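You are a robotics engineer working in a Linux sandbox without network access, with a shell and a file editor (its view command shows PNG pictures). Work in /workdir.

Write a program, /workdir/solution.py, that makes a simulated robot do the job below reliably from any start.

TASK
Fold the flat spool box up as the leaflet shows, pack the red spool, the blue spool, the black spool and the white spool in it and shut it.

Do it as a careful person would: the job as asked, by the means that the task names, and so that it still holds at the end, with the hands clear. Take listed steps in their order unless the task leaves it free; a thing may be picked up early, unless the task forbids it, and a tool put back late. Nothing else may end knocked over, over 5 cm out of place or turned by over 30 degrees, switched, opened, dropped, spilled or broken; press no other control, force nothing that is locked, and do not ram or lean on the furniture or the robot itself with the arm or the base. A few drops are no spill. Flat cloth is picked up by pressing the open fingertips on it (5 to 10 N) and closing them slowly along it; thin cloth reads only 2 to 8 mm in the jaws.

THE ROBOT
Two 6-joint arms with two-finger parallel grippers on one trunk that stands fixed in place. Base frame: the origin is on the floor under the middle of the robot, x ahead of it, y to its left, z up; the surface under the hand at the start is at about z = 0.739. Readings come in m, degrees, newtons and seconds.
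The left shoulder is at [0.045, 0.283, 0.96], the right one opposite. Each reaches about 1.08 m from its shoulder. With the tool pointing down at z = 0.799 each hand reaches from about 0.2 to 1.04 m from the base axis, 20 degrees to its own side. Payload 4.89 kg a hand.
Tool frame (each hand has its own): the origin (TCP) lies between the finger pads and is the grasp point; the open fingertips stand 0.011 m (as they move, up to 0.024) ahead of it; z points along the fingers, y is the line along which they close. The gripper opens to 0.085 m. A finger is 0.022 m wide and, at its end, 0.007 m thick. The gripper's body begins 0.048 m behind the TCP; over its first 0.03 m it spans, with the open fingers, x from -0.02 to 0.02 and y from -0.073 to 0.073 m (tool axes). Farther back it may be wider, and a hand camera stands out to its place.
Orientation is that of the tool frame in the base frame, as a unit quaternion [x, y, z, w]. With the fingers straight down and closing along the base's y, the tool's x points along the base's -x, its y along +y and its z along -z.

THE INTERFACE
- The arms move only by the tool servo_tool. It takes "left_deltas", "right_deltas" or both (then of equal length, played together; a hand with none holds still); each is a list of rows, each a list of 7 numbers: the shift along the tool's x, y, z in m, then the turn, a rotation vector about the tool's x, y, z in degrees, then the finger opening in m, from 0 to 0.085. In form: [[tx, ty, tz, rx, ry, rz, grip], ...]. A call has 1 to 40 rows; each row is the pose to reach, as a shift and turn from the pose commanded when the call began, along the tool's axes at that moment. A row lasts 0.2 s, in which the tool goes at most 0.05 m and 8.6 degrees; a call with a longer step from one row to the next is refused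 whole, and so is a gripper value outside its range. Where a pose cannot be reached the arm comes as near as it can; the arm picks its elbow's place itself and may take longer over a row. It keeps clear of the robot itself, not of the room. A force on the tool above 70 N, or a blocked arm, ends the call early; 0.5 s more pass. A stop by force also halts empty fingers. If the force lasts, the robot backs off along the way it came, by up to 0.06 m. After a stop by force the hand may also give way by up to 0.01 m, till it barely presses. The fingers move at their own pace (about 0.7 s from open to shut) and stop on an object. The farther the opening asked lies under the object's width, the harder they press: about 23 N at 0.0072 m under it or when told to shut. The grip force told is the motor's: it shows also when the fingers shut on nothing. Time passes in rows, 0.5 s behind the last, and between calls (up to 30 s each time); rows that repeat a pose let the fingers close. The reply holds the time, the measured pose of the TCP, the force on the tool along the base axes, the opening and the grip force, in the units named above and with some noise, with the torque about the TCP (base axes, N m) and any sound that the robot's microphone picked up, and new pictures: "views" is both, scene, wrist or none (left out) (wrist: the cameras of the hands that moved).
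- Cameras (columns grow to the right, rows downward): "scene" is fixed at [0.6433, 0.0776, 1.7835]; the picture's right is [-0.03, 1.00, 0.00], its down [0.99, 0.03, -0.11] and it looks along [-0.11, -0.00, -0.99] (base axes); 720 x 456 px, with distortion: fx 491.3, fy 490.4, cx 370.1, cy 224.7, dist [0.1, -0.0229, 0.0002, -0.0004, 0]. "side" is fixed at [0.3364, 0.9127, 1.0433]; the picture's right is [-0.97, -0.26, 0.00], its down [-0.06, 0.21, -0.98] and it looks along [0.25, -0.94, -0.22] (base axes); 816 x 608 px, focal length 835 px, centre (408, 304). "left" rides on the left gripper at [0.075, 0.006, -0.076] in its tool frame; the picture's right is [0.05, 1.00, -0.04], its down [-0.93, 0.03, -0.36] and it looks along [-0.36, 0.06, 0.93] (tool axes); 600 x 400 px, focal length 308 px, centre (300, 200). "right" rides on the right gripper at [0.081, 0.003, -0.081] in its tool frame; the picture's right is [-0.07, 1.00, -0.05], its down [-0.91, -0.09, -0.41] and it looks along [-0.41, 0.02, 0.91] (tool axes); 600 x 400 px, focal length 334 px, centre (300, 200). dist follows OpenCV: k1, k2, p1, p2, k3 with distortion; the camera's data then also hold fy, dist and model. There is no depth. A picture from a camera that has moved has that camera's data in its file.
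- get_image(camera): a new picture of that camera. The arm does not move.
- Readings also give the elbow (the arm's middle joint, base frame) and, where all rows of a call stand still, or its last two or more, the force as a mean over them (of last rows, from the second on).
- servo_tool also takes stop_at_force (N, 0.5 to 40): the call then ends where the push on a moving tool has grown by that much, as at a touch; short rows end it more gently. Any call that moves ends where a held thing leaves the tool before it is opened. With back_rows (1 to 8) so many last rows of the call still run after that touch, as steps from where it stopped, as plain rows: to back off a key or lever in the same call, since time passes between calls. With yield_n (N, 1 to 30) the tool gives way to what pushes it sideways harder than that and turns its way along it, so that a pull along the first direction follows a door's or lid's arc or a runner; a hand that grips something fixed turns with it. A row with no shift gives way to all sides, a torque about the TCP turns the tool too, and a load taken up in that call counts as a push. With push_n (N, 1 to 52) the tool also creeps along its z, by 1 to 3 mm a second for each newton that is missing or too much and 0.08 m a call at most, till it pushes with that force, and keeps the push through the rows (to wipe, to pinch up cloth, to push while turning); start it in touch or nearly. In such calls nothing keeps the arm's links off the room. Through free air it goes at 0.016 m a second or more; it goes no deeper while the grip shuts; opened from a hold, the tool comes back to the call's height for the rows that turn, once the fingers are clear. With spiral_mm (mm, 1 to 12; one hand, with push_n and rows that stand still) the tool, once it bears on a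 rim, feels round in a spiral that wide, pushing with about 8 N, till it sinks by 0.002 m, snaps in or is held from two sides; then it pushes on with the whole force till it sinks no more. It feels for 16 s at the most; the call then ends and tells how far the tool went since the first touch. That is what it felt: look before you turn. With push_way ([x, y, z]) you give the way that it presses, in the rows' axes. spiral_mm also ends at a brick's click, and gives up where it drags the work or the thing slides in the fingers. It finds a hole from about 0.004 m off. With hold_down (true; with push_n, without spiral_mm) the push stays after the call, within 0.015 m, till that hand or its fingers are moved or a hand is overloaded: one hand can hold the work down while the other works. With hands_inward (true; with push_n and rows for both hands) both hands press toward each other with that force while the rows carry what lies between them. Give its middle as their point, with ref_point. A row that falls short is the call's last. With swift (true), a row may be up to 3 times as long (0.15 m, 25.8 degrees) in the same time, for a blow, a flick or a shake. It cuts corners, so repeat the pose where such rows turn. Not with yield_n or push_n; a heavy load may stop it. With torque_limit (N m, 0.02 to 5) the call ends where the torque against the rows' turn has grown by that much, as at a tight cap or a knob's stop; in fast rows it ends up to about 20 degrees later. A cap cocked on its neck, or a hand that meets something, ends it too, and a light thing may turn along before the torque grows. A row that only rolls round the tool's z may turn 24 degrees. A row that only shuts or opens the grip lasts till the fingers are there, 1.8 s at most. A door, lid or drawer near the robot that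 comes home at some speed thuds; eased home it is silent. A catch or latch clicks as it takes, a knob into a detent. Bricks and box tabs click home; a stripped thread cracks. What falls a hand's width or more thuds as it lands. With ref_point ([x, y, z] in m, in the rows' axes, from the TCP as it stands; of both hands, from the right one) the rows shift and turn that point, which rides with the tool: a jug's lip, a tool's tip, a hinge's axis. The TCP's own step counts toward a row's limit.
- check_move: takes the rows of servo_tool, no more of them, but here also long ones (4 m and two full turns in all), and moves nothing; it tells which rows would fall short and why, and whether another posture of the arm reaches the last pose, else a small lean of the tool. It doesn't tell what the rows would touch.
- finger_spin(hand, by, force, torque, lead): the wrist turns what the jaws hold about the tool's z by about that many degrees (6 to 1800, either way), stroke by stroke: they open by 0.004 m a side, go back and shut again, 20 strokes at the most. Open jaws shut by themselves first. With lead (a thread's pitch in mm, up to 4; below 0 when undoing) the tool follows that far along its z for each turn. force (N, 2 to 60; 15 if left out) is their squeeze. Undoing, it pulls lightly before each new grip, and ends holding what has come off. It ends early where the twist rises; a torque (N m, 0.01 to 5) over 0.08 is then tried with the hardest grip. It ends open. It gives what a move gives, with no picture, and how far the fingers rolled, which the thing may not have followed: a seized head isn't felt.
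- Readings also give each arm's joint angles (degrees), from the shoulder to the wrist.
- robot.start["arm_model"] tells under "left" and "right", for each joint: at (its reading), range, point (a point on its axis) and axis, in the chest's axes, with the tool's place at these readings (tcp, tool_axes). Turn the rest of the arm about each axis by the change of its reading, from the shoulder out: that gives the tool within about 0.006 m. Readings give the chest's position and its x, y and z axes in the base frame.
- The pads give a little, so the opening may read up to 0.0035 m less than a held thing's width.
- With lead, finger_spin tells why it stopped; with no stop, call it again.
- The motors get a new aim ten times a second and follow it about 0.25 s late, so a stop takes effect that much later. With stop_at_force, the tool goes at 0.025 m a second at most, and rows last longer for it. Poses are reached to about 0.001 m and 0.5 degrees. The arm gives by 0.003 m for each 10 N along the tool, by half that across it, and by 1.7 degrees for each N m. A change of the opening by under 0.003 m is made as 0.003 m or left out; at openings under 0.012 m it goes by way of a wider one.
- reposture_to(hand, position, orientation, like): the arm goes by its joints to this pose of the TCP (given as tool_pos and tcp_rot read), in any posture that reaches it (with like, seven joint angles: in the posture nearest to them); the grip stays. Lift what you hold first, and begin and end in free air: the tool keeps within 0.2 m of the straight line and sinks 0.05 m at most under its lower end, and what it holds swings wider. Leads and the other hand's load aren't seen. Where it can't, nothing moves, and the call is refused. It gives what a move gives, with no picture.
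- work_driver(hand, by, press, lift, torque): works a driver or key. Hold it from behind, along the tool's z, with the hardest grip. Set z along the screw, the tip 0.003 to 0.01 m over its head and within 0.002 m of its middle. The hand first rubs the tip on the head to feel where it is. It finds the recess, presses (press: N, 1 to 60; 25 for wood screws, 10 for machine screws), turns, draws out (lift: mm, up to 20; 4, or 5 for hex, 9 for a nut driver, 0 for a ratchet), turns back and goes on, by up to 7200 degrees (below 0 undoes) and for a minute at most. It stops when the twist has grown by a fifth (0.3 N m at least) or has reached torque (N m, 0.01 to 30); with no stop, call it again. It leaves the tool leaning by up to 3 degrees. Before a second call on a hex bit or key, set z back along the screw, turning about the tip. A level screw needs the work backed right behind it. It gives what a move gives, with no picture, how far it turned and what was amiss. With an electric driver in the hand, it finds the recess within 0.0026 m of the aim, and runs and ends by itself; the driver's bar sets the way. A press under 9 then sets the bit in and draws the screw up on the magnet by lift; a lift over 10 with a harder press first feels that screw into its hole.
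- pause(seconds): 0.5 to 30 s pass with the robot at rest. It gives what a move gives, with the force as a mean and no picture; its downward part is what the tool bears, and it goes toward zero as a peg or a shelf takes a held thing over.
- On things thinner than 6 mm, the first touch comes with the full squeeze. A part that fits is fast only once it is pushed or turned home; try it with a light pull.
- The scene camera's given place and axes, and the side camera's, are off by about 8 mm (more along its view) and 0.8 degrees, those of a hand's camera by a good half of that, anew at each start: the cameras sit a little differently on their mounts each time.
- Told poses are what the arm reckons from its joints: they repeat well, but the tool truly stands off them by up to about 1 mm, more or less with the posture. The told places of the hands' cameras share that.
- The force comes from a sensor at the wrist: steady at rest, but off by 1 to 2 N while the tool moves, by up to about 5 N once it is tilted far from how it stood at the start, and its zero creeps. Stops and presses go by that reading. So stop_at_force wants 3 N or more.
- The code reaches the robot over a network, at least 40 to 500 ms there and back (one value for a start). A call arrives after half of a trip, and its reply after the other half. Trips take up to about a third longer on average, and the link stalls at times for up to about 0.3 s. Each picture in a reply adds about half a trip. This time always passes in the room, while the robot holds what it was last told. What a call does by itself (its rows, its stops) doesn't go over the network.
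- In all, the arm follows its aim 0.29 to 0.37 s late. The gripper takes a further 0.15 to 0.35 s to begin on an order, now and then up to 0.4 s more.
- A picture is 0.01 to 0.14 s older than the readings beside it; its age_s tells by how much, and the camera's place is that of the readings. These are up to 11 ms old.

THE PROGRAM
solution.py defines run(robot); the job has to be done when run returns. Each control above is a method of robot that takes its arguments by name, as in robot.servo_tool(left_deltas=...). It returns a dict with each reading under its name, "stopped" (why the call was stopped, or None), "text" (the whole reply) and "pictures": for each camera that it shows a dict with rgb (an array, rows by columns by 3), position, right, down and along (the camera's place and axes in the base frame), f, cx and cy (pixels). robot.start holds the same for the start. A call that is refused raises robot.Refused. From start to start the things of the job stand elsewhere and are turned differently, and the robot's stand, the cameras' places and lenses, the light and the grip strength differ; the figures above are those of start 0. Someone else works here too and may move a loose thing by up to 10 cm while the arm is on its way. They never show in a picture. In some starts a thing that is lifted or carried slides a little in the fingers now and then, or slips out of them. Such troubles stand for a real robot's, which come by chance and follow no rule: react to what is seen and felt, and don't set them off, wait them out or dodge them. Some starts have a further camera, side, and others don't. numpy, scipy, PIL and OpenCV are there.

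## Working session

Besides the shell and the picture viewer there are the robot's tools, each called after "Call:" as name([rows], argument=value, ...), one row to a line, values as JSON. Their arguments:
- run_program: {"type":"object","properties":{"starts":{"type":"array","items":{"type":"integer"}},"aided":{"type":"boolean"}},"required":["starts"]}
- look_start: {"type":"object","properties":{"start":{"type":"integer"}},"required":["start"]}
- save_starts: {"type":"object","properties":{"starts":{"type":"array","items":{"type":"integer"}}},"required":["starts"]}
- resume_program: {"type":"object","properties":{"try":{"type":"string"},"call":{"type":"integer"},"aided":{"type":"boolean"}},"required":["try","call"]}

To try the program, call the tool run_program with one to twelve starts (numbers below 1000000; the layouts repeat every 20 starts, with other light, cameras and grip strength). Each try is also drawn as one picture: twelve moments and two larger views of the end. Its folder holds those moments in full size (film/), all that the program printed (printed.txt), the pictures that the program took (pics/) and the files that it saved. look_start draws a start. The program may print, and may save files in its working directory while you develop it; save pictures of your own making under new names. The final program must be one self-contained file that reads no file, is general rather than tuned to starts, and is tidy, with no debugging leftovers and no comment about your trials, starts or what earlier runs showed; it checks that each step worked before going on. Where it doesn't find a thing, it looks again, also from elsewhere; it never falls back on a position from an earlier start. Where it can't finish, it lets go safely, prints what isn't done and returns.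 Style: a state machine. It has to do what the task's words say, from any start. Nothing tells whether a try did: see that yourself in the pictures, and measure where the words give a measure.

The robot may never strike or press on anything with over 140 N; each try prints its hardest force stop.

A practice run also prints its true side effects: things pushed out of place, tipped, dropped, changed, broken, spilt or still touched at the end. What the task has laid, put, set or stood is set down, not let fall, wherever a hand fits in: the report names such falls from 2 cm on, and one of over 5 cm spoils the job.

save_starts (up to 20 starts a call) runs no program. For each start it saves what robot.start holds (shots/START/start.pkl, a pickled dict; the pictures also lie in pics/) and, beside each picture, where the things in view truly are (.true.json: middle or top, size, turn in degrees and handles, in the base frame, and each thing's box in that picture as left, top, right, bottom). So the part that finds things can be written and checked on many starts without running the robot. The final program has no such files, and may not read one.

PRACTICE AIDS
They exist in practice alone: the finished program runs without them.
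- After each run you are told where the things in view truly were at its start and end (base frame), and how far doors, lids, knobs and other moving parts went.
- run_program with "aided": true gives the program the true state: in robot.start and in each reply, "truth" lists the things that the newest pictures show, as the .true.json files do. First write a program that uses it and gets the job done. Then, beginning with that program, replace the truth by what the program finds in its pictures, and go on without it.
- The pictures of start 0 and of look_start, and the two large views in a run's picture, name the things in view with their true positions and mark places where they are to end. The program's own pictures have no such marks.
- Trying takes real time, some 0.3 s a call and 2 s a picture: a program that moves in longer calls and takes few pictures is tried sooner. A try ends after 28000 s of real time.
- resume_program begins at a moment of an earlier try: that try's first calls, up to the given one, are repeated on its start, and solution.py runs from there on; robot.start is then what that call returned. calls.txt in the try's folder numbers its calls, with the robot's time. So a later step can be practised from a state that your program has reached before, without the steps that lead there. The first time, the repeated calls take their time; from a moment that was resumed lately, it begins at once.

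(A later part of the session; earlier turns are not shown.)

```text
start 28: the program ran to its end; ended at 521 s after 224 calls; force stops 1, the hardest at 70 N; side effects: reel box is still touched; picture: runs/036_start28/film.png
truly, at the start (base frame, m): flat spool box middle [0.665, -0.031, 0.733], turned 36.0 degrees; red spool middle [0.662, -0.301, 0.744], turned 128.0 degrees; flat spool box inside top [0.664, -0.029, 0.735], turned 36.0 degrees; blue spool middle [0.778, -0.37, 0.744], turned 89.0 degrees; black spool middle [0.573, 0.493, 0.744], turned 43.0 degrees; white spool middle [0.518, 0.33, 0.744], turned -134.0 degrees; flat spool box left front ear middle [0.646, -0.177, 0.733], turned to 0.0 degrees (shut 90.0, open 0.0); flat spool box right lid wing middle [0.617, 0.193, 0.733], turned to 0.0 degrees (shut 90.0, open 0.0); flat spool box left side middle [0.583, -0.09, 0.733], turned to 0.0 degrees (shut 90.0, open 0.0); flat spool box front wall middle [0.727, -0.117, 0.733], turned to -0.0 degrees (shut 90.0, open 0.0); flat spool box right back ear middle [0.685, 0.114, 0.733], turned to 0.0 degrees (shut 90.0, open 0.0); flat spool box wall top middle [0.74, -0.136, 0.733], turned to 0.0 degrees (shut 90.0, open 0.0); flat spool box inner wall middle [0.753, -0.154, 0.733], turned to 0.0 degrees (shut 90.0, open 0.0); flat spool box lid middle [0.544, 0.138, 0.733], turned to 0.0 degrees (shut 90.0, open 0.0); flat spool box lid flap middle [0.487, 0.216, 0.733], turned to 0.0 degrees (shut 90.0, open 0.0); flat spool box left back ear middle [0.521, -0.004, 0.733], turned to 0.0 degrees (shut 90.0, open 0.0)
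truly, at the end (base frame, m): flat spool box middle [0.623, -0.07, 0.733], turned -1.0 degrees; red spool middle [0.72, -0.301, 0.744], turned 128.0 degrees; flat spool box inside top [0.623, -0.069, 0.735], turned -1.0 degrees; blue spool middle [0.778, -0.37, 0.744], turned 89.0 degrees; black spool middle [0.539, -0.289, 0.744], turned 43.0 degrees; white spool middle [0.83, -0.234, 0.744], turned -134.0 degrees; flat spool box back wall middle [0.625, 0.036, 0.734], turned to 0.0 degrees (shut 90.0, open 0.0); flat spool box inner wall middle [0.621, -0.201, 0.765], turned to 1.4 degrees (shut 90.0, open 0.0); flat spool box wall top middle [0.621, -0.196, 0.743], turned to 66.9 degrees (shut 90.0, open 0.0); flat spool box right back ear middle [0.713, 0.034, 0.752], turned to -9.1 degrees (shut 90.0, open 0.0); flat spool box left back ear middle [0.533, 0.035, 0.752], turned to -22.9 degrees (shut 90.0, open 0.0); flat spool box front wall middle [0.622, -0.176, 0.737], turned to 9.4 degrees (shut 90.0, open 0.0); flat spool box right side middle [0.708, -0.072, 0.753], turned to 81.1 degrees (shut 90.0, open 0.0); flat spool box left side middle [0.54, -0.069, 0.753], turned to 85.0 degrees (shut 90.0, open 0.0); flat spool box right front ear middle [0.683, -0.157, 0.756], turned to 84.2 degrees (shut 90.0, open 0.0); flat spool box left front ear middle [0.563, -0.155, 0.755], turned to 84.4 degrees (shut 90.0, open 0.0)
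truly, parts that move: flat spool box left front ear turns from 90 (shut) to 0 (open) degrees: 0 at the start, -46 to 142.8 on the way, 84.4 at the end; flat spool box right lid wing turns from 90 (shut) to 0 (open) degrees: 0 at the start, 0 to 0 on the way, 0 at the end; flat spool box left side turns from 90 (shut) to 0 (open) degrees: 0 at the start, 0 to 150.7 on the way, 85 at the end; flat spool box front wall turns from 90 (shut) to 0 (open) degrees: -0 at the start, -0 to 23 on the way, 9.4 at the end; flat spool box right back ear turns from 90 (shut) to 0 (open) degrees: 0 at the start, -22.2 to 0.3 on the way, -9.1 at the end; flat spool box wall top turns from 90 (shut) to 0 (open) degrees: 0 at the start, 0 to 125.2 on the way, 66.9 at the end; flat spool box inner wall turns from 90 (shut) to 0 (open) degrees: 0 at the start, 0 to 14.6 on the way, 1.4 at the end; flat spool box lid turns from 90 (shut) to 0 (open) degrees: 0 at the start, -0.1 to 0 on the way, -0 at the end
...................................................................................................................................................................................................................................................................................................................................................................................................................................................................................................................................................................................................................................................................................................................................................................................................................................................................................................................................................................................................................................................................................................................................................................................................................................................................................................................................................................................................................................................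................................................................................................................................................................................................................................................................................................................................................................................................................................................................................................................................................................................................................................................................................................................................................................................................................................................................................................................................................................................................................................................................................................................................................

start 37: the program ran to its end; ended at 807 s after 324 calls; force stops 0; side effects: none; picture: runs/036_start37/film.png
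truly, at the start (base frame, m): flat spool box middle [0.59, 0.014, 0.747], turned -31.0 degrees; red spool middle [0.508, -0.199, 0.757], turned 176.0 degrees; flat spool box inside top [0.591, 0.015, 0.748], turned -31.0 degrees; blue spool middle [0.845, 0.257, 0.757], turned -155.0 degrees; black spool middle [0.528, 0.299, 0.757], turned 144.0 degrees; white spool middle [0.741, -0.316, 0.757], turned -164.0 degrees; flat spool box left lid wing middle [0.619, 0.241, 0.747], turned to 0.0 degrees (shut 90.0, open 0.0); flat spool box lid flap middle [0.746, 0.274, 0.747], turned to 0.0 degrees (shut 90.0, open 0.0); flat spool box lid middle [0.696, 0.192, 0.747], turned to 0.0 degrees (shut 90.0, open 0.0); flat spool box left back ear middle [0.557, 0.156, 0.747], turned to 0.0 degrees (shut 90.0, open 0.0); flat spool box back wall middle [0.644, 0.105, 0.747], turned to -0.0 degrees (shut 90.0, open 0.0); flat spool box right lid wing middle [0.776, 0.147, 0.747], turned to 0.0 degrees (shut 90.0, open 0.0); flat spool box right back ear middle [0.731, 0.052, 0.747], turned to 0.0 degrees (shut 90.0, open 0.0); flat spool box left side middle [0.503, 0.066, 0.747], turned to 0.0 degrees (shut 90.0, open 0.0); flat spool box right front ear middle [0.621, -0.13, 0.747], turned to 0.0 degrees (shut 90.0, open 0.0); flat spool box inner wall middle [0.512, -0.116, 0.747], turned to 0.0 degrees (shut 90.0, open 0.0)
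truly, at the end (base frame, m): flat spool box inside top [0.628, -0.067, 0.748], turned -1.0 degrees
truly, parts that move: flat spool box left lid wing turns from 90 (shut) to 0 (open) degrees: 0 at the start, 0 to 99.7 on the way, 86.8 at the end; flat spool box lid flap turns from 90 (shut) to 0 (open) degrees: 0 at the start, 0 to 153.1 on the way, 91.4 at the end; flat spool box lid turns from 90 (shut) to 0 (open) degrees: 0 at the start, -0.2 to 89.6 on the way, 89.6 at the end; flat spool box left back ear turns from 90 (shut) to 0 (open) degrees: 0 at the start, -28.3 to 145.4 on the way, 90 at the end; flat spool box back wall turns from 90 (shut) to 0 (open) degrees: -0 at the start, -0.1 to 90.7 on the way, 90.6 at the end; flat spool box right lid wing turns from 90 (shut) to 0 (open) degrees: 0 at the start, 0 to 99.5 on the way, 86.8 at the end; flat spool box right back ear turns from 90 (shut) to 0 (open) degrees: 0 at the start, -21.5 to 143 on the way, 90 at the end; flat spool box left side turns from 90 (shut) to 0 (open) degrees: 0 at the start, 0 to 146.5 on the way, 88.8 at the end
........................................................................................................................................................................................................................................................................................................................................................................................................................................................................................................................................................................................................................................................................................................................................................................................................................................................................................................................................................................................................................................................................................................................................................................................................................................................................................................................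...........................................................................................................................................................................................................................................................................................................................................................................................................................................................................................................................................................................................................................................................................................................................................................................................................................................................................................................................................................................................................................................................................................................................................................................................................................................................................

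start 21: the program ran to its end; ended at 838 s after 328 calls; force stops 0; side effects: none; picture: runs/036_start21/film.png
truly, at the start (base frame, m): flat spool box middle [0.712, -0.035, 0.746], turned 22.0 degrees; red spool middle [0.678, -0.382, 0.756], turned 11.0 degrees; flat spool box inside top [0.711, -0.034, 0.748], turned 22.0 degrees; blue spool middle [0.66, 0.407, 0.756], turned -33.0 degrees; black spool middle [0.85, 0.394, 0.756], turned 96.0 degrees; white spool middle [0.915, -0.216, 0.756], turned -173.0 degrees; flat spool box lid flap middle [0.6, 0.247, 0.746], turned to 0.0 degrees (shut 90.0, open 0.0); flat spool box left front ear middle [0.658, -0.172, 0.746], turned to 0.0 degrees (shut 90.0, open 0.0); flat spool box inner wall middle [0.768, -0.176, 0.746], turned to 0.0 degrees (shut 90.0, open 0.0); flat spool box wall top middle [0.759, -0.155, 0.746], turned to 0.0 degrees (shut 90.0, open 0.0); flat spool box front wall middle [0.751, -0.134, 0.746], turned to -0.0 degrees (shut 90.0, open 0.0); flat spool box left lid wing middle [0.549, 0.126, 0.746], turned to 0.0 degrees (shut 90.0, open 0.0); flat spool box lid middle [0.636, 0.158, 0.746], turned to 0.0 degrees (shut 90.0, open 0.0); flat spool box left side middle [0.618, -0.072, 0.746], turned to 0.0 degrees (shut 90.0, open 0.0); flat spool box right lid wing middle [0.72, 0.194, 0.746], turned to 0.0 degrees (shut 90.0, open 0.0); flat spool box right front ear middle [0.845, -0.098, 0.746], turned to 0.0 degrees (shut 90.0, open 0.0)
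truly, at the end (base frame, m): flat spool box middle [0.706, -0.07, 0.746], turned -1.0 degrees; flat spool box inside top [0.706, -0.068, 0.748], turned -1.0 degrees
truly, parts that move: flat spool box lid flap turns from 90 (shut) to 0 (open) degrees: 0 at the start, 0 to 152.9 on the way, 91.2 at the end; flat spool box left front ear turns from 90 (shut) to 0 (open) degrees: 0 at the start, -28.3 to 140.8 on the way, 89.5 at the end; flat spool box inner wall turns from 90 (shut) to 0 (open) degrees: 0 at the start, 0 to 109 on the way, 96.6 at the end; flat spool box wall top turns from 90 (shut) to 0 (open) degrees: 0 at the start, 0 to 97.4 on the way, 82.3 at the end; flat spool box front wall turns from 90 (shut) to 0 (open) degrees: -0 at the start, -0 to 91.2 on the way, 89.3 at the end; flat spool box left lid wing turns from 90 (shut) to 0 (open) degrees: 0 at the start, 0 to 99.6 on the way, 86.9 at the end; flat spool box lid turns from 90 (shut) to 0 (open) degrees: 0 at the start, -0.2 to 89.7 on the way, 89.7 at the end; flat spool box left side turns from 90 (shut) to 0 (open) degrees: 0 at the start, 0 to 146.5 on the way, 88.9 at the end
................................................................................................................................................................................................................................................................................................................................................................................................................................................................................................................................................................................................................................................................................................................................................................................................................................................................................................................................................................................................................................................................................................................................................................................................................................................................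...................................................................................................................................................................................................................................................................................................................................................................................................................................................................................................................................................................................................................................................................................................................................................................................................................................................................................................................................................................................................................................................................................................................................................................................................................................................................................................................................

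start 24: the program ran to its end; ended at 838 s after 355 calls; force stops 0; side effects: none; picture: runs/036_start24/film.png
truly, at the start (base frame, m): flat spool box middle [0.733, 0.007, 0.736], turned 148.0 degrees; red spool middle [0.823, -0.252, 0.747], turned 25.0 degrees; flat spool box inside top [0.732, 0.006, 0.737], turned 148.0 degrees; blue spool middle [0.687, 0.268, 0.747], turned 88.0 degrees; black spool middle [0.71, -0.35, 0.747], turned 42.0 degrees; white spool middle [0.846, 0.189, 0.747], turned 62.0 degrees; flat spool box lid flap middle [0.574, -0.252, 0.736], turned to 0.0 degrees (shut 90.0, open 0.0); flat spool box left lid wing middle [0.701, -0.22, 0.736], turned to 0.0 degrees (shut 90.0, open 0.0); flat spool box right front ear middle [0.703, 0.152, 0.736], turned to 0.0 degrees (shut 90.0, open 0.0); flat spool box lid middle [0.624, -0.169, 0.736], turned to 0.0 degrees (shut 90.0, open 0.0); flat spool box inner wall middle [0.812, 0.136, 0.736], turned to 0.0 degrees (shut 90.0, open 0.0); flat spool box left back ear middle [0.764, -0.136, 0.736], turned to 0.0 degrees (shut 90.0, open 0.0); flat spool box wall top middle [0.801, 0.117, 0.736], turned to 0.0 degrees (shut 90.0, open 0.0); flat spool box front wall middle [0.789, 0.098, 0.736], turned to -0.0 degrees (shut 90.0, open 0.0); flat spool box right side middle [0.647, 0.06, 0.736], turned to 0.0 degrees (shut 90.0, open 0.0); flat spool box right lid wing middle [0.545, -0.124, 0.736], turned to 0.0 degrees (shut 90.0, open 0.0)
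truly, at the end (base frame, m): flat spool box middle [0.706, 0.07, 0.736], turned -179.0 degrees; flat spool box inside top [0.706, 0.068, 0.737], turned -179.0 degrees; white spool middle [0.741, 0.104, 0.75], turned 108.0 degrees
truly, parts that move: flat spool box lid flap turns from 90 (shut) to 0 (open) degrees: 0 at the start, 0 to 152.4 on the way, 90.8 at the end; flat spool box left lid wing turns from 90 (shut) to 0 (open) degrees: 0 at the start, 0 to 99.5 on the way, 86.9 at the end; flat spool box right front ear turns from 90 (shut) to 0 (open) degrees: 0 at the start, -27.6 to 143.8 on the way, 89.5 at the end; flat spool box lid turns from 90 (shut) to 0 (open) degrees: 0 at the start, -2.2 to 90.1 on the way, 90.1 at the end; flat spool box inner wall turns from 90 (shut) to 0 (open) degrees: 0 at the start, 0 to 109.2 on the way, 96.8 at the end; flat spool box left back ear turns from 90 (shut) to 0 (open) degrees: 0 at the start, -27 to 144 on the way, 90.6 at the end; flat spool box wall top turns from 90 (shut) to 0 (open) degrees: 0 at the start, 0 to 97.4 on the way, 82.1 at the end; flat spool box front wall turns from 90 (shut) to 0 (open) degrees: -0 at the start, -0.1 to 91.3 on the way, 89.3 at the end
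................................................................................................................................................................................................................................................................................................................................................................................................................................................................................................................................................................................................................................................................................................................................................................................................................................................................................................................................................................................................................................................................................................................................................................................................................................................................................................................................................................................................................................................................................................................................................................................................................................................................................................................................................................................................................................................................................................................................................................................................................................................................................................................................................................................................................................................................................................................................................................................................................................................................................................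...................................................................................................

start 6: the program ran to its end; ended at 800 s after 326 calls; force stops 0; side effects: none; picture: runs/036_start6/film.png
truly, at the start (base frame, m): flat spool box middle [0.648, 0.012, 0.736], turned 11.0 degrees; red spool middle [0.862, 0.397, 0.747], turned 154.0 degrees; flat spool box inside top [0.648, 0.014, 0.737], turned 11.0 degrees; blue spool middle [0.805, -0.314, 0.747], turned -171.0 degrees; black spool middle [0.733, 0.516, 0.747], turned -47.0 degrees; white spool middle [0.655, -0.246, 0.747], turned 128.0 degrees; flat spool box left front ear middle [0.568, -0.112, 0.736], turned to 0.0 degrees (shut 90.0, open 0.0); flat spool box inner wall middle [0.676, -0.137, 0.736], turned to 0.0 degrees (shut 90.0, open 0.0); flat spool box wall top middle [0.671, -0.115, 0.736], turned to 0.0 degrees (shut 90.0, open 0.0); flat spool box front wall middle [0.667, -0.092, 0.736], turned to -0.0 degrees (shut 90.0, open 0.0); flat spool box lid flap middle [0.592, 0.311, 0.736], turned to 0.0 degrees (shut 90.0, open 0.0); flat spool box left lid wing middle [0.519, 0.202, 0.736], turned to 0.0 degrees (shut 90.0, open 0.0); flat spool box left side middle [0.548, -0.006, 0.736], turned to 0.0 degrees (shut 90.0, open 0.0); flat spool box lid middle [0.61, 0.216, 0.736], turned to 0.0 degrees (shut 90.0, open 0.0); flat spool box right lid wing middle [0.7, 0.235, 0.736], turned to 0.0 degrees (shut 90.0, open 0.0); flat spool box right front ear middle [0.767, -0.075, 0.736], turned to 0.0 degrees (shut 90.0, open 0.0)
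truly, at the end (base frame, m): flat spool box middle [0.637, -0.07, 0.736], turned -1.0 degrees; flat spool box inside top [0.637, -0.068, 0.737], turned -1.0 degrees
truly, parts that move: flat spool box left front ear turns from 90 (shut) to 0 (open) degrees: 0 at the start, -33 to 142.6 on the way, 89.5 at the end; flat spool box inner wall turns from 90 (shut) to 0 (open) degrees: 0 at the start, 0 to 109.2 on the way, 94.1 at the end; flat spool box wall top turns from 90 (shut) to 0 (open) degrees: 0 at the start, 0 to 96.4 on the way, 84.9 at the end; flat spool box front wall turns from 90 (shut) to 0 (open) degrees: -0 at the start, -0 to 91.2 on the way, 89.2 at the end; flat spool box lid flap turns from 90 (shut) to 0 (open) degrees: 0 at the start, 0 to 152.6 on the way, 91 at the end; flat spool box left lid wing turns from 90 (shut) to 0 (open) degrees: 0 at the start, 0 to 100.3 on the way, 86.9 at the end; flat spool box left side turns from 90 (shut) to 0 (open) degrees: 0 at the start, 0 to 147.5 on the way, 88.9 at the end; flat spool box lid turns from 90 (shut) to 0 (open) degrees: 0 at the start, -0.5 to 89.9 on the way, 89.9 at the end
.................................................................................................................................................................................................................................................................................................................................................................................................................................................................................................................................................................................................................................................................................................................................................................................................................................................................................................................................................................................................................................................................................................................................................................................................................................................................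..................................................................................................................................................................................................................................................................................................................................................................................................................................................................................................................................................................................................................................................................................................................................................................................................................................................................................................................................................................................................................................................................................................................................................................................................................................................................................................................................

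start 9: the program ran to its end; ended at 887 s after 339 calls; force stops 0; side effects: none; picture: runs/036_start9/film.png
truly, at the start (base frame, m): flat spool box middle [0.565, -0.079, 0.744], turned 9.0 degrees; red spool middle [0.506, 0.275, 0.755], turned 18.0 degrees; flat spool box inside top [0.564, -0.077, 0.746], turned 9.0 degrees; blue spool middle [0.501, -0.298, 0.755], turned -93.0 degrees; black spool middle [0.634, 0.337, 0.755], turned -100.0 degrees; white spool middle [0.605, -0.322, 0.755], turned -64.0 degrees; flat spool box lid middle [0.531, 0.126, 0.744], turned to 0.0 degrees (shut 90.0, open 0.0); flat spool box right lid wing middle [0.621, 0.143, 0.744], turned to 0.0 degrees (shut 90.0, open 0.0); flat spool box lid flap middle [0.515, 0.221, 0.744], turned to 0.0 degrees (shut 90.0, open 0.0); flat spool box left lid wing middle [0.44, 0.114, 0.744], turned to 0.0 degrees (shut 90.0, open 0.0); flat spool box back wall middle [0.547, 0.026, 0.744], turned to -0.0 degrees (shut 90.0, open 0.0); flat spool box right back ear middle [0.647, 0.042, 0.744], turned to 0.0 degrees (shut 90.0, open 0.0); flat spool box left back ear middle [0.448, 0.009, 0.744], turned to 0.0 degrees (shut 90.0, open 0.0); flat spool box inner wall middle [0.589, -0.228, 0.744], turned to 0.0 degrees (shut 90.0, open 0.0); flat spool box wall top middle [0.585, -0.206, 0.744], turned to 0.0 degrees (shut 90.0, open 0.0); flat spool box front wall middle [0.582, -0.184, 0.744], turned to -0.0 degrees (shut 90.0, open 0.0)
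truly, at the end (base frame, m): flat spool box inside top [0.627, -0.068, 0.746], turned -1.0 degrees
truly, parts that move: flat spool box lid turns from 90 (shut) to 0 (open) degrees: 0 at the start, 0 to 90.2 on the way, 90.2 at the end; flat spool box right lid wing turns from 90 (shut) to 0 (open) degrees: 0 at the start, -0.1 to 99.7 on the way, 86.9 at the end; flat spool box lid flap turns from 90 (shut) to 0 (open) degrees: 0 at the start, 0 to 151.7 on the way, 90.5 at the end; flat spool box left lid wing turns from 90 (shut) to 0 (open) degrees: 0 at the start, 0 to 99.9 on the way, 86.9 at the end; flat spool box back wall turns from 90 (shut) to 0 (open) degrees: -0 at the start, -0 to 90.6 on the way, 90.6 at the end; flat spool box right back ear turns from 90 (shut) to 0 (open) degrees: 0 at the start, -21.6 to 143.3 on the way, 90.4 at the end; flat spool box left back ear turns from 90 (shut) to 0 (open) degrees: 0 at the start, -27.9 to 146.3 on the way, 90.4 at the end; flat spool box inner wall turns from 90 (shut) to 0 (open) degrees: 0 at the start, 0 to 109.4 on the way, 96.5 at the end
...................................................................................................................................................................................................................................................................................................................................................................................................................................................................................................................................................................................................................................................................................................................................................................................................................................................................................................................................................................................................................................................................................................................................................................................................................................................................................................................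................................................................................................................................................................................................................................................................................................................................................................................................................................................................................................................................................................................................................................................................................................................................................................................................................................................................................................................................................................................................................................................................................................................................................................................................................................................................................

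start 10: the program ran to its end; ended at 782 s after 312 calls; force stops 0; side effects: none; picture: runs/036_start10/film.png
truly, at the start (base frame, m): flat spool box middle [0.605, -0.076, 0.745], turned 4.0 degrees; red spool middle [0.582, 0.312, 0.755], turned -46.0 degrees; flat spool box inside top [0.605, -0.074, 0.747], turned 4.0 degrees; blue spool middle [0.504, -0.378, 0.755], turned -70.0 degrees; black spool middle [0.702, -0.356, 0.755], turned -160.0 degrees; white spool middle [0.849, 0.16, 0.755], turned -143.0 degrees; flat spool box inner wall middle [0.617, -0.227, 0.745], turned to 0.0 degrees (shut 90.0, open 0.0); flat spool box wall top middle [0.615, -0.205, 0.745], turned to 0.0 degrees (shut 90.0, open 0.0); flat spool box left lid wing middle [0.497, 0.126, 0.745], turned to 0.0 degrees (shut 90.0, open 0.0); flat spool box lid middle [0.589, 0.131, 0.745], turned to 0.0 degrees (shut 90.0, open 0.0); flat spool box left front ear middle [0.513, -0.191, 0.745], turned to 0.0 degrees (shut 90.0, open 0.0); flat spool box lid flap middle [0.582, 0.227, 0.745], turned to 0.0 degrees (shut 90.0, open 0.0); flat spool box front wall middle [0.614, -0.182, 0.745], turned to -0.0 degrees (shut 90.0, open 0.0); flat spool box back wall middle [0.597, 0.03, 0.745], turned to -0.0 degrees (shut 90.0, open 0.0); flat spool box left back ear middle [0.497, 0.021, 0.745], turned to 0.0 degrees (shut 90.0, open 0.0); flat spool box right lid wing middle [0.68, 0.14, 0.745], turned to 0.0 degrees (shut 90.0, open 0.0)
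truly, at the end (base frame, m): flat spool box inside top [0.607, -0.067, 0.747], turned -1.0 degrees
truly, parts that move: flat spool box inner wall turns from 90 (shut) to 0 (open) degrees: 0 at the start, 0 to 100.8 on the way, 98.3 at the end; flat spool box wall top turns from 90 (shut) to 0 (open) degrees: 0 at the start, 0 to 97.4 on the way, 80.5 at the end; flat spool box left lid wing turns from 90 (shut) to 0 (open) degrees: 0 at the start, 0 to 99.6 on the way, 86.9 at the end; flat spool box lid turns from 90 (shut) to 0 (open) degrees: 0 at the start, 0 to 90.1 on the way, 90.1 at the end; flat spool box left front ear turns from 90 (shut) to 0 (open) degrees: 0 at the start, -35.6 to 142.7 on the way, 89.5 at the end; flat spool box lid flap turns from 90 (shut) to 0 (open) degrees: 0 at the start, 0 to 154.1 on the way, 91.9 at the end; flat spool box front wall turns from 90 (shut) to 0 (open) degrees: -0 at the start, -0 to 91.2 on the way, 89.3 at the end; flat spool box back wall turns from 90 (shut) to 0 (open) degrees: -0 at the start, -0 to 90.6 on the way, 90.6 at the end
..................................................................................................................................................................................................................................................................................................................................................................................................................................................................................................................................................................................................................................................................................................................................................................................................................................................................................................................................................................................................................................................................................................................................................................................................................................................................................................................................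.................................................................................................................................................................................................................................................................................................................................................................................................................................................................................................................................................................................................................................................................................................................................................................................................................................................................................................................................................................................................................................................................................................................................................................................................................................................................

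start 11: the program ran to its end; ended at 1068 s after 329 calls; force stops 0; side effects: reel box is still touched; picture: runs/036_start11/film.png
truly, at the start (base frame, m): flat spool box middle [0.61, 0.093, 0.745], turned 6.0 degrees; red spool middle [0.812, 0.125, 0.757], turned -21.0 degrees; flat spool box inside top [0.61, 0.094, 0.747], turned 6.0 degrees; blue spool middle [0.754, -0.163, 0.757], turned 177.0 degrees; black spool middle [0.829, 0.429, 0.757], turned 22.0 degrees; white spool middle [0.815, 0.254, 0.757], turned -63.0 degrees; flat spool box lid flap middle [0.576, 0.395, 0.745], turned to 0.0 degrees (shut 90.0, open 0.0); flat spool box left front ear middle [0.522, -0.025, 0.745], turned to 0.0 degrees (shut 90.0, open 0.0); flat spool box inner wall middle [0.627, -0.058, 0.745], turned to 0.0 degrees (shut 90.0, open 0.0); flat spool box wall top middle [0.625, -0.036, 0.745], turned to 0.0 degrees (shut 90.0, open 0.0); flat spool box lid middle [0.587, 0.299, 0.745], turned to 0.0 degrees (shut 90.0, open 0.0); flat spool box right lid wing middle [0.678, 0.312, 0.745], turned to 0.0 degrees (shut 90.0, open 0.0); flat spool box front wall middle [0.622, -0.013, 0.745], turned to -0.0 degrees (shut 90.0, open 0.0); flat spool box left lid wing middle [0.496, 0.291, 0.745], turned to 0.0 degrees (shut 90.0, open 0.0); flat spool box left side middle [0.51, 0.081, 0.745], turned to 0.0 degrees (shut 90.0, open 0.0); flat spool box right front ear middle [0.723, -0.003, 0.745], turned to 0.0 degrees (shut 90.0, open 0.0)
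truly, at the end (base frame, m): flat spool box middle [0.655, -0.071, 0.745], turned -1.0 degrees; red spool middle [0.567, -0.288, 0.757], turned -21.0 degrees; flat spool box inside top [0.655, -0.069, 0.747], turned -1.0 degrees; blue spool middle [0.859, -0.184, 0.757], turned 177.0 degrees; black spool middle [0.752, -0.312, 0.757], turned 21.0 degrees; white spool middle [0.832, -0.272, 0.757], turned -63.0 degrees; flat spool box back wall middle [0.657, 0.035, 0.745], turned to 0.0 degrees (shut 90.0, open 0.0); flat spool box right back ear middle [0.742, 0.033, 0.764], turned to -5.8 degrees (shut 90.0, open 0.0); flat spool box left back ear middle [0.569, 0.035, 0.764], turned to -14.1 degrees (shut 90.0, open 0.0); flat spool box right side middle [0.739, -0.072, 0.765], turned to 84.6 degrees (shut 90.0, open 0.0); flat spool box left side middle [0.573, -0.07, 0.765], turned to 87.4 degrees (shut 90.0, open 0.0); flat spool box inner wall middle [0.654, -0.164, 0.79], turned to 70.4 degrees (shut 90.0, open 0.0); flat spool box wall top middle [0.654, -0.182, 0.78], turned to 36.4 degrees (shut 90.0, open 0.0); flat spool box lid middle [0.658, 0.136, 0.745], turned to -0.0 degrees (shut 90.0, open 0.0); flat spool box front wall middle [0.654, -0.17, 0.761], turned to 52.2 degrees (shut 90.0, open 0.0); flat spool box left front ear middle [0.596, -0.155, 0.766], turned to 84.9 degrees (shut 90.0, open 0.0)
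truly, parts that move: flat spool box lid flap turns from 90 (shut) to 0 (open) degrees: 0 at the start, 0 to 0 on the way, 0 at the end; flat spool box left front ear turns from 90 (shut) to 0 (open) degrees: 0 at the start, -30.3 to 141.9 on the way, 84.9 at the end; flat spool box inner wall turns from 90 (shut) to 0 (open) degrees: 0 at the start, 0 to 120.2 on the way, 70.4 at the end; flat spool box wall top turns from 90 (shut) to 0 (open) degrees: 0 at the start, 0 to 67.9 on the way, 36.4 at the end; flat spool box lid turns from 90 (shut) to 0 (open) degrees: 0 at the start, 0 to 0.1 on the way, -0 at the end; flat spool box right lid wing turns from 90 (shut) to 0 (open) degrees: 0 at the start, 0 to 0 on the way, -0 at the end; flat spool box front wall turns from 90 (shut) to 0 (open) degrees: -0 at the start, -0 to 91.4 on the way, 52.2 at the end; flat spool box left lid wing turns from 90 (shut) to 0 (open) degrees: 0 at the start, 0 to 0 on the way, -0 at the end
............................................................................................................................................................................................................................................................................................................................................................................................................................................................................................................................................................................................................................................................................................................................................................................................................................................................................................................................................................................................................................................................................................................................................................................................................................................................................................................................................................................................................................................................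.......................................................................................................................................................................................................................................................................................................................................................................................................................................................................................................................................................................................................................................................................................................................................................................................................................................................................................................................................................................................................................................................................................................................................
```

```bash
cd /workdir; rm -rf dev/src_v2; cp -r src dev/src_v2; python3 dev/sum.py 036 | grep -v "held thing left" | cut -c1-250; grep -A4 "== front_wall" runs/036_start22/printed.txt | cut -c1-200;  grep -A3 -m1 "== roll" runs/036_start22/printed.txt | cut -c1-200; grep -A3 "== front_wall" runs/036_start28/printed.txt | cut -c1-200
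```

```text
### 036_start10 maxerr [1.5 1.5 0.3] cov 0.68 at 607.2 -69.3 -1.2 side+=87/85 side-=88 frontE+=85 frontE-=85 front=44 backE+=85 backE-=85 back=38/36 wing+=59 wing-=55 flap=93 lid=90 309:back=98/91
    The box is folded, packed and shut. | end 310 781.7 last ['== shut call 288 t 718']
      148 377 roll_front ['heard: click, click']
### 036_start11 maxerr [1.3 1.3 0.2] cov 0.60 at 656.5 -69.8 -0.9 side+=86/84 side-=88 frontE+=86 frontE-=85 front=42/45 124:frontE+=-15/-6 124:backE+=-15/-6
    While trying to roll the inner wall over and lock its tabs: the inner wall does not stay rolled over | TROUBLE 327 the inner wall does not stay rolled over | end 327 1066.3 last ['== roll call 252 t 741']
### 036_start21 maxerr [0.7 1.2 0.3] cov 0.79 at 706.2 -69.7 -0.8 side+=87 side-=88 frontE+=85 frontE-=85/83 front=44/46 backE+=85 backE-=85 back=38/36 wing+=59 wing-=55 flap=92 lid=90 91:side+=19/12
    The box is folded, packed and shut. | end 326 837.2 last ['== shut call 304 t 772']
### 036_start22 maxerr [1.5 0.7 0.2] cov 0.69 at 623.9 69.2 180.4 side+=87 side-=90 frontE+=85 frontE-=85 front=53
    While trying to roll the inner wall over and lock its tabs: the inner wall does not stay rolled over | TROUBLE 233 a hand was stopped on its way: stopped in row 10 (left hand): the force on the tool passed its limit at 70 N (the readings are from
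      233 545 roll_front stopped in row 10 (left hand): the force on the tool passed  
### 036_start23 maxerr [1.2 2.3 0.2] cov 0.70 at 625.8 -70. -0.6 side+=87 side-=88 frontE+=85/83 frontE-=85 front=44 backE+=85 backE-=85 back=38/36 wing+=58 wing-=56 flap=93 lid=90
    The box is folded, packed and shut. | end 323 767.0 last ['== shut call 301 t 706']
### 036_start24 maxerr [1.4 1.3 0.4] cov 0.78 at 705.4 70.1 180.8 side+=88/86 side-=87 frontE+=85/83 frontE-=85 front=45 backE+=85 backE-=85 back=37 wing+=58 wing-=55 flap=92 lid=90 352:backE+=84/91
    The box is folded, packed and shut. | end 353 837.3 last ['== shut call 331 t 775']
### 036_start28 maxerr [1.9 0.5 0.3] cov 0.63 at 623.8 -69.8 -0.7 side+=86 side-=90 frontE+=85 frontE-=85 front=51
    While trying to roll the inner wall over and lock its tabs: the inner wall does not stay rolled over | TROUBLE 222 a hand was stopped on its way: stopped in row 10 (right hand): the force on the tool passed its limit at 70 N (the readings are fro
      222 521 roll_front stopped in row 10 (right hand): the force on the tool passed 
### 036_start37 maxerr [1.  1.6 0.3] cov 0.70 at 628.6 -68.8 359.2 side+=86 side-=88 frontE+=85/83 frontE-=85 front=43/45 backE+=85 backE-=85 back=38/36 wing+=59 wing-=56 flap=93 lid=90 321:back=101/91 321:backE+=82/90
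    The box is folded, packed and shut. | end 322 806.3 last ['== shut call 300 t 744']
### 036_start6 maxerr [1.4 1.5 0.4] cov 0.75 at 637.2 -69.2 -1.2 side+=86 side-=88 frontE+=85 frontE-=85 front=45 backE+=85 backE-=85 back=38/35 wing+=60 wing-=57 flap=92 lid=90 323:back=98/91
    The box is folded, packed and shut. | end 324 799.7 last ['== shut call 302 t 737']
### 036_start9 maxerr [1.4 1.2 0.4] cov 0.68 at 627.8 -70.3 -0.7 side+=87/85 side-=87 frontE+=85 frontE-=85 front=45 backE+=85 backE-=85/87 back=37/35 wing+=58 wing-=56 flap=91 lid=90 336:back=98/91
    The box is folded, packed and shut. | end 337 885.9 last ['== shut call 315 t 819']
== front_wall call 127 t 324
129 look sup[384, 'c0.82'] err[-0.9 -0.3 0.1] at[623.6 70.4 180.3]
136 look sup[378, 378, 'c0.80'] err[-1.1 0.1 0.1] at[623.6 69.9 180.2] rim=15
143 look sup[308, 297, 297, 'c0.73'] err[-0.8 -0.3 -0. ] at[623.7 69.6 180.3] front=53 rim=15/69
== roll call 143 t 356
== roll call 143 t 356
144 look sup[367, 252, 383, 'c0.84'] err[-0.7 -0.5 -0. ] at[623.5 69.3 180.3] front=14 rim=55/69 inner=15/1
161 look sup[251, 246, 356, 'c0.83'] err[-1.2 -0.4 0.1] at[624. 69.5 180.1] front=16 rim=43/69 inner=23/1 frontE+=90/85 frontE-=90/84
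178 look sup[253, 247, 356, 'c0.83'] err[-1.3 -0.3 0. ] at[624.1 69.5 180.2] backE-=-22/-21
== front_wall call 116 t 301
118 look sup[330, 'c0.77'] err[-0.9 0.4 -0.1] at[623.7 -70.7 -0.7]
125 look sup[340, 339, 'c0.77'] err[-0.8 0.3 0. ] at[623.6 -70.1 -0.6] rim=16
132 look sup[265, 251, 251, 'c0.70'] err[-1.4 -0.2 -0.1] at[624. -69.7 -0.6] front=51 rim=17/67
```

```bash
cd /workdir && for s in 11 10 6; do grep -B1 -A2 -m1 "== roll" runs/036_start$s/printed.txt | grep look | cut -c1-170 | sed 's/sup.*err/err/'; grep "roll_front\|press_rim" runs/036_start$s/log.txt | head -18 | sed -n '2,14p;17,18p' | cut -d' ' -f1,5- | cut -c1-95; done
```

```text
170 look err[-1. -0.8 0. ] at[654.5 -69.5 -0.2] front=42/45 rim=18/14
171 look err[-1. -0.7 0.1] at[654.5 -69.6 -0.2] front=40/45 rim=29/14 inner=-9/1
188 look err[-0.9 -0.7 0. ] at[654.3 -69.6 -0.2] front=49/52 rim=63/36 inner=35/70 side+=86/85 frontE+=90/86 side-=88/87 frontE-=90
173 r[ 0.3 -116.7 70.9] F[ 1.5 -1.1 -0.5] g33.9 H[ 0 2 34]  
174 r[ 0.7 -75.3 44.9] F[-0.1 -0.2 5.7] g34.9 H[ 0 2 34]  
175 r[ 0.1 -74.3 4.6] F[0.2 2.9 1.6] g34.9 H[ 0 2 34]  
176 r[ 0.1 -73.6 4.6] F[-2.2 -3.9 1.3] g30.4 H[ 0 2 34]  
177 r[ 0.2 -75.2 4. ] F[-0.3 -2. 0. ] g27.5 H[ 0 2 34]  
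178 r[ 0.3 -76.9 3.9] F[ 0.2 -2.4 0. ] g24.0 H[ 0 2 34]  
179 r[ 0.3 -78.4 4. ] F[-0.4 -2.3 -0.4] g20.8 H[ 0 2 34]  
180 r[ 0. -80.2 4.2] F[-0.5 -1.7 -3.9] g17.3 H[ 0 2 34]  
181 r[ 0.5 -81.5 5.8] F[-1.1 -0.9 -3.5] g14.4 H[ 0 2 34]  
182 r[ 0.3 -83.2 5.8] F[-0.9 -2.5 -4.3] g10.9 H[ 0 2 34]  
183 r[ 0.3 -84. 6. ] F[ 2.2 -0.1 -1.7] g9.3 H[ 0 2 34]  
184 r[ 0.3 -84. 6. ] F[-1.9 -1.7 3.6] g9.3 H[ 0 2 34]  
185 r[ 0.4 -83.3 6.4] F[-1.1 2.6 0.4] g20.8 H[ 0 2 34]  
190 r[ -0.6 -116.7 70.8] F[ 0.5 -0.3 -0.7] g33.9 H[ 0 2 34]  
191 r[ -0.8 -76. 42.6] F[1. 0.4 1.5] g33.9 H[ 0 2 34]  
133 look err[0.4 0.5 0.3] at[602.9 -69.5 -0.4] front=44/45 rim=17/15
134 look err[0.4 0.6 0.3] at[602.9 -69.5 -0.4] rim=24/15 inner=-7/1 backE+=-13/-9
151 look err[0.1 1.5 0.1] at[603.3 -70.4 -0.3] front=90/89 rim=90/80 inner=90/98 side+=90/88 frontE+=90/90 backE+=-11/-9 side-=89/89 frontE-=9
136 r[ 1.1 -116.7 70.8] F[-0.5 -0.5 0.7] g34.4 H[-1 1 36]  
137 r[ 0.8 -75.5 44.7] F[0.2 0.5 5.8] g34.8 H[-1 1 35]  
138 r[ 0.9 -73.3 4.9] F[1. 2.9 1.8] g34.8 H[-1 1 36]  
139 r[ 0.5 -72.6 4.6] F[-2.8 -2.8 0. ] g32.5 H[-1 1 35]  
140 r[ 0.3 -74.6 4.4] F[-2.8 -4.9 0. ] g27.6 H[-1 2 35]  
141 r[ 0.8 -75.9 4.3] F[-2.9 -0.9 0.3] g24.9 H[-1 2 35]  
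142 r[ 0.5 -76.6 4.2] F[-2.2 1.1 -0.3] g23.6 H[-1 1 35]  
143 r[ 0.7 -78. 4.6] F[-2.8 -0.6 -0.3] g20.3 H[-1 1 35]  
144 r[ 0.8 -80.8 4.9] F[ 0.4 -2.8 -3.4] g14.8 H[-1 2 35]  
145 r[ 0.7 -83. 7.7] F[-2.1 1.6 0. ] g10.4 H[-1 2 35] stopped in row 3 (right hand): the held t
146 r[ 0.7 -83.5 7.6] F[2.1 0.7 1.1] g9.1 H[-1 1 35]  
147 r[ 0.7 -83.5 7.4] F[-0.9 -0.1 10.3] g9.1 H[-1 1 35]  
148 r[ 0.6 -83.1 7. ] F[-0.2 0.4 0.1] g20.3 H[-1 1 35]  ['heard: click, click']
142 look err[-0.3 -0.5 -0. ] at[633.9 -70.1 -0.4] front=45/46 rim=17/14 backE+=-9/-9
143 look err[-0.3 -0.5 -0. ] at[633.9 -70.1 -0.4] rim=24/14 inner=-7/1
160 look err[-0.7 -1.5 -0.1] at[634.5 -69.1 -0.4] front=88/90 rim=90/74 inner=90/104 side+=89/88 frontE+=90/90 side-=89/89 frontE-=90
145 r[ 0.1 -116.5 70.5] F[ 0.2 -1.7 -0.3] g34.6 H[-1 1 35]  
146 r[ 0.8 -75.1 44.7] F[-0.4 -0.9 5.4] g35.0 H[ 0 1 35]  
147 r[ 0.3 -74.2 4.5] F[-0.7 2.2 1. ] g35.0 H[-1 0 35]  
148 r[ 0.9 -73.6 4.7] F[-0.5 -2.8 1.3] g30.8 H[-1 1 35]  
149 r[ 1. -75.6 4.2] F[-1.6 -4. 1.9] g26.2 H[-1 1 35]  
150 r[ 0.7 -77.1 4.2] F[ 1.6 -1.9 -0.5] g23.6 H[-1 1 35]  
151 r[ 1. -77.7 4.4] F[ 1.8 -1.7 -0.1] g21.7 H[ 0 1 35]  
152 r[ 0.8 -79.3 4.4] F[ 1.4 -4.6 -1. ] g18.6 H[-1 1 35]  
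153 r[ 0.8 -80.8 4.8] F[ 1.7 -2.4 -4.4] g15.6 H[-1 1 35]  
154 r[ 0.5 -82.7 4.9] F[-1.4 -3.1 -5.1] g11.8 H[-1 1 35]  
155 r[ 0.8 -83.8 4.9] F[-1.4 -2.9 -5.3] g9.1 H[ 0 1 35]  
156 r[ 0.8 -83.8 4.6] F[-1.7 -3.5 -0.3] g9.1 H[ 0 1 34]  
157 r[ 0.9 -83.4 4.9] F[-0.2 0.2 -0.4] g20.5 H[ 0 1 35]  
162 r[ 0.1 -81.7 42.8] F[-0.8 -0. -0.2] g0.0 H[ 0 1 35] stopped in row 1 (right hand): the forc
163 r[ -0.1 -81.5 42.1] F[-4.7 1. 18.9] g0.0 H[ 0 0 34]  
```

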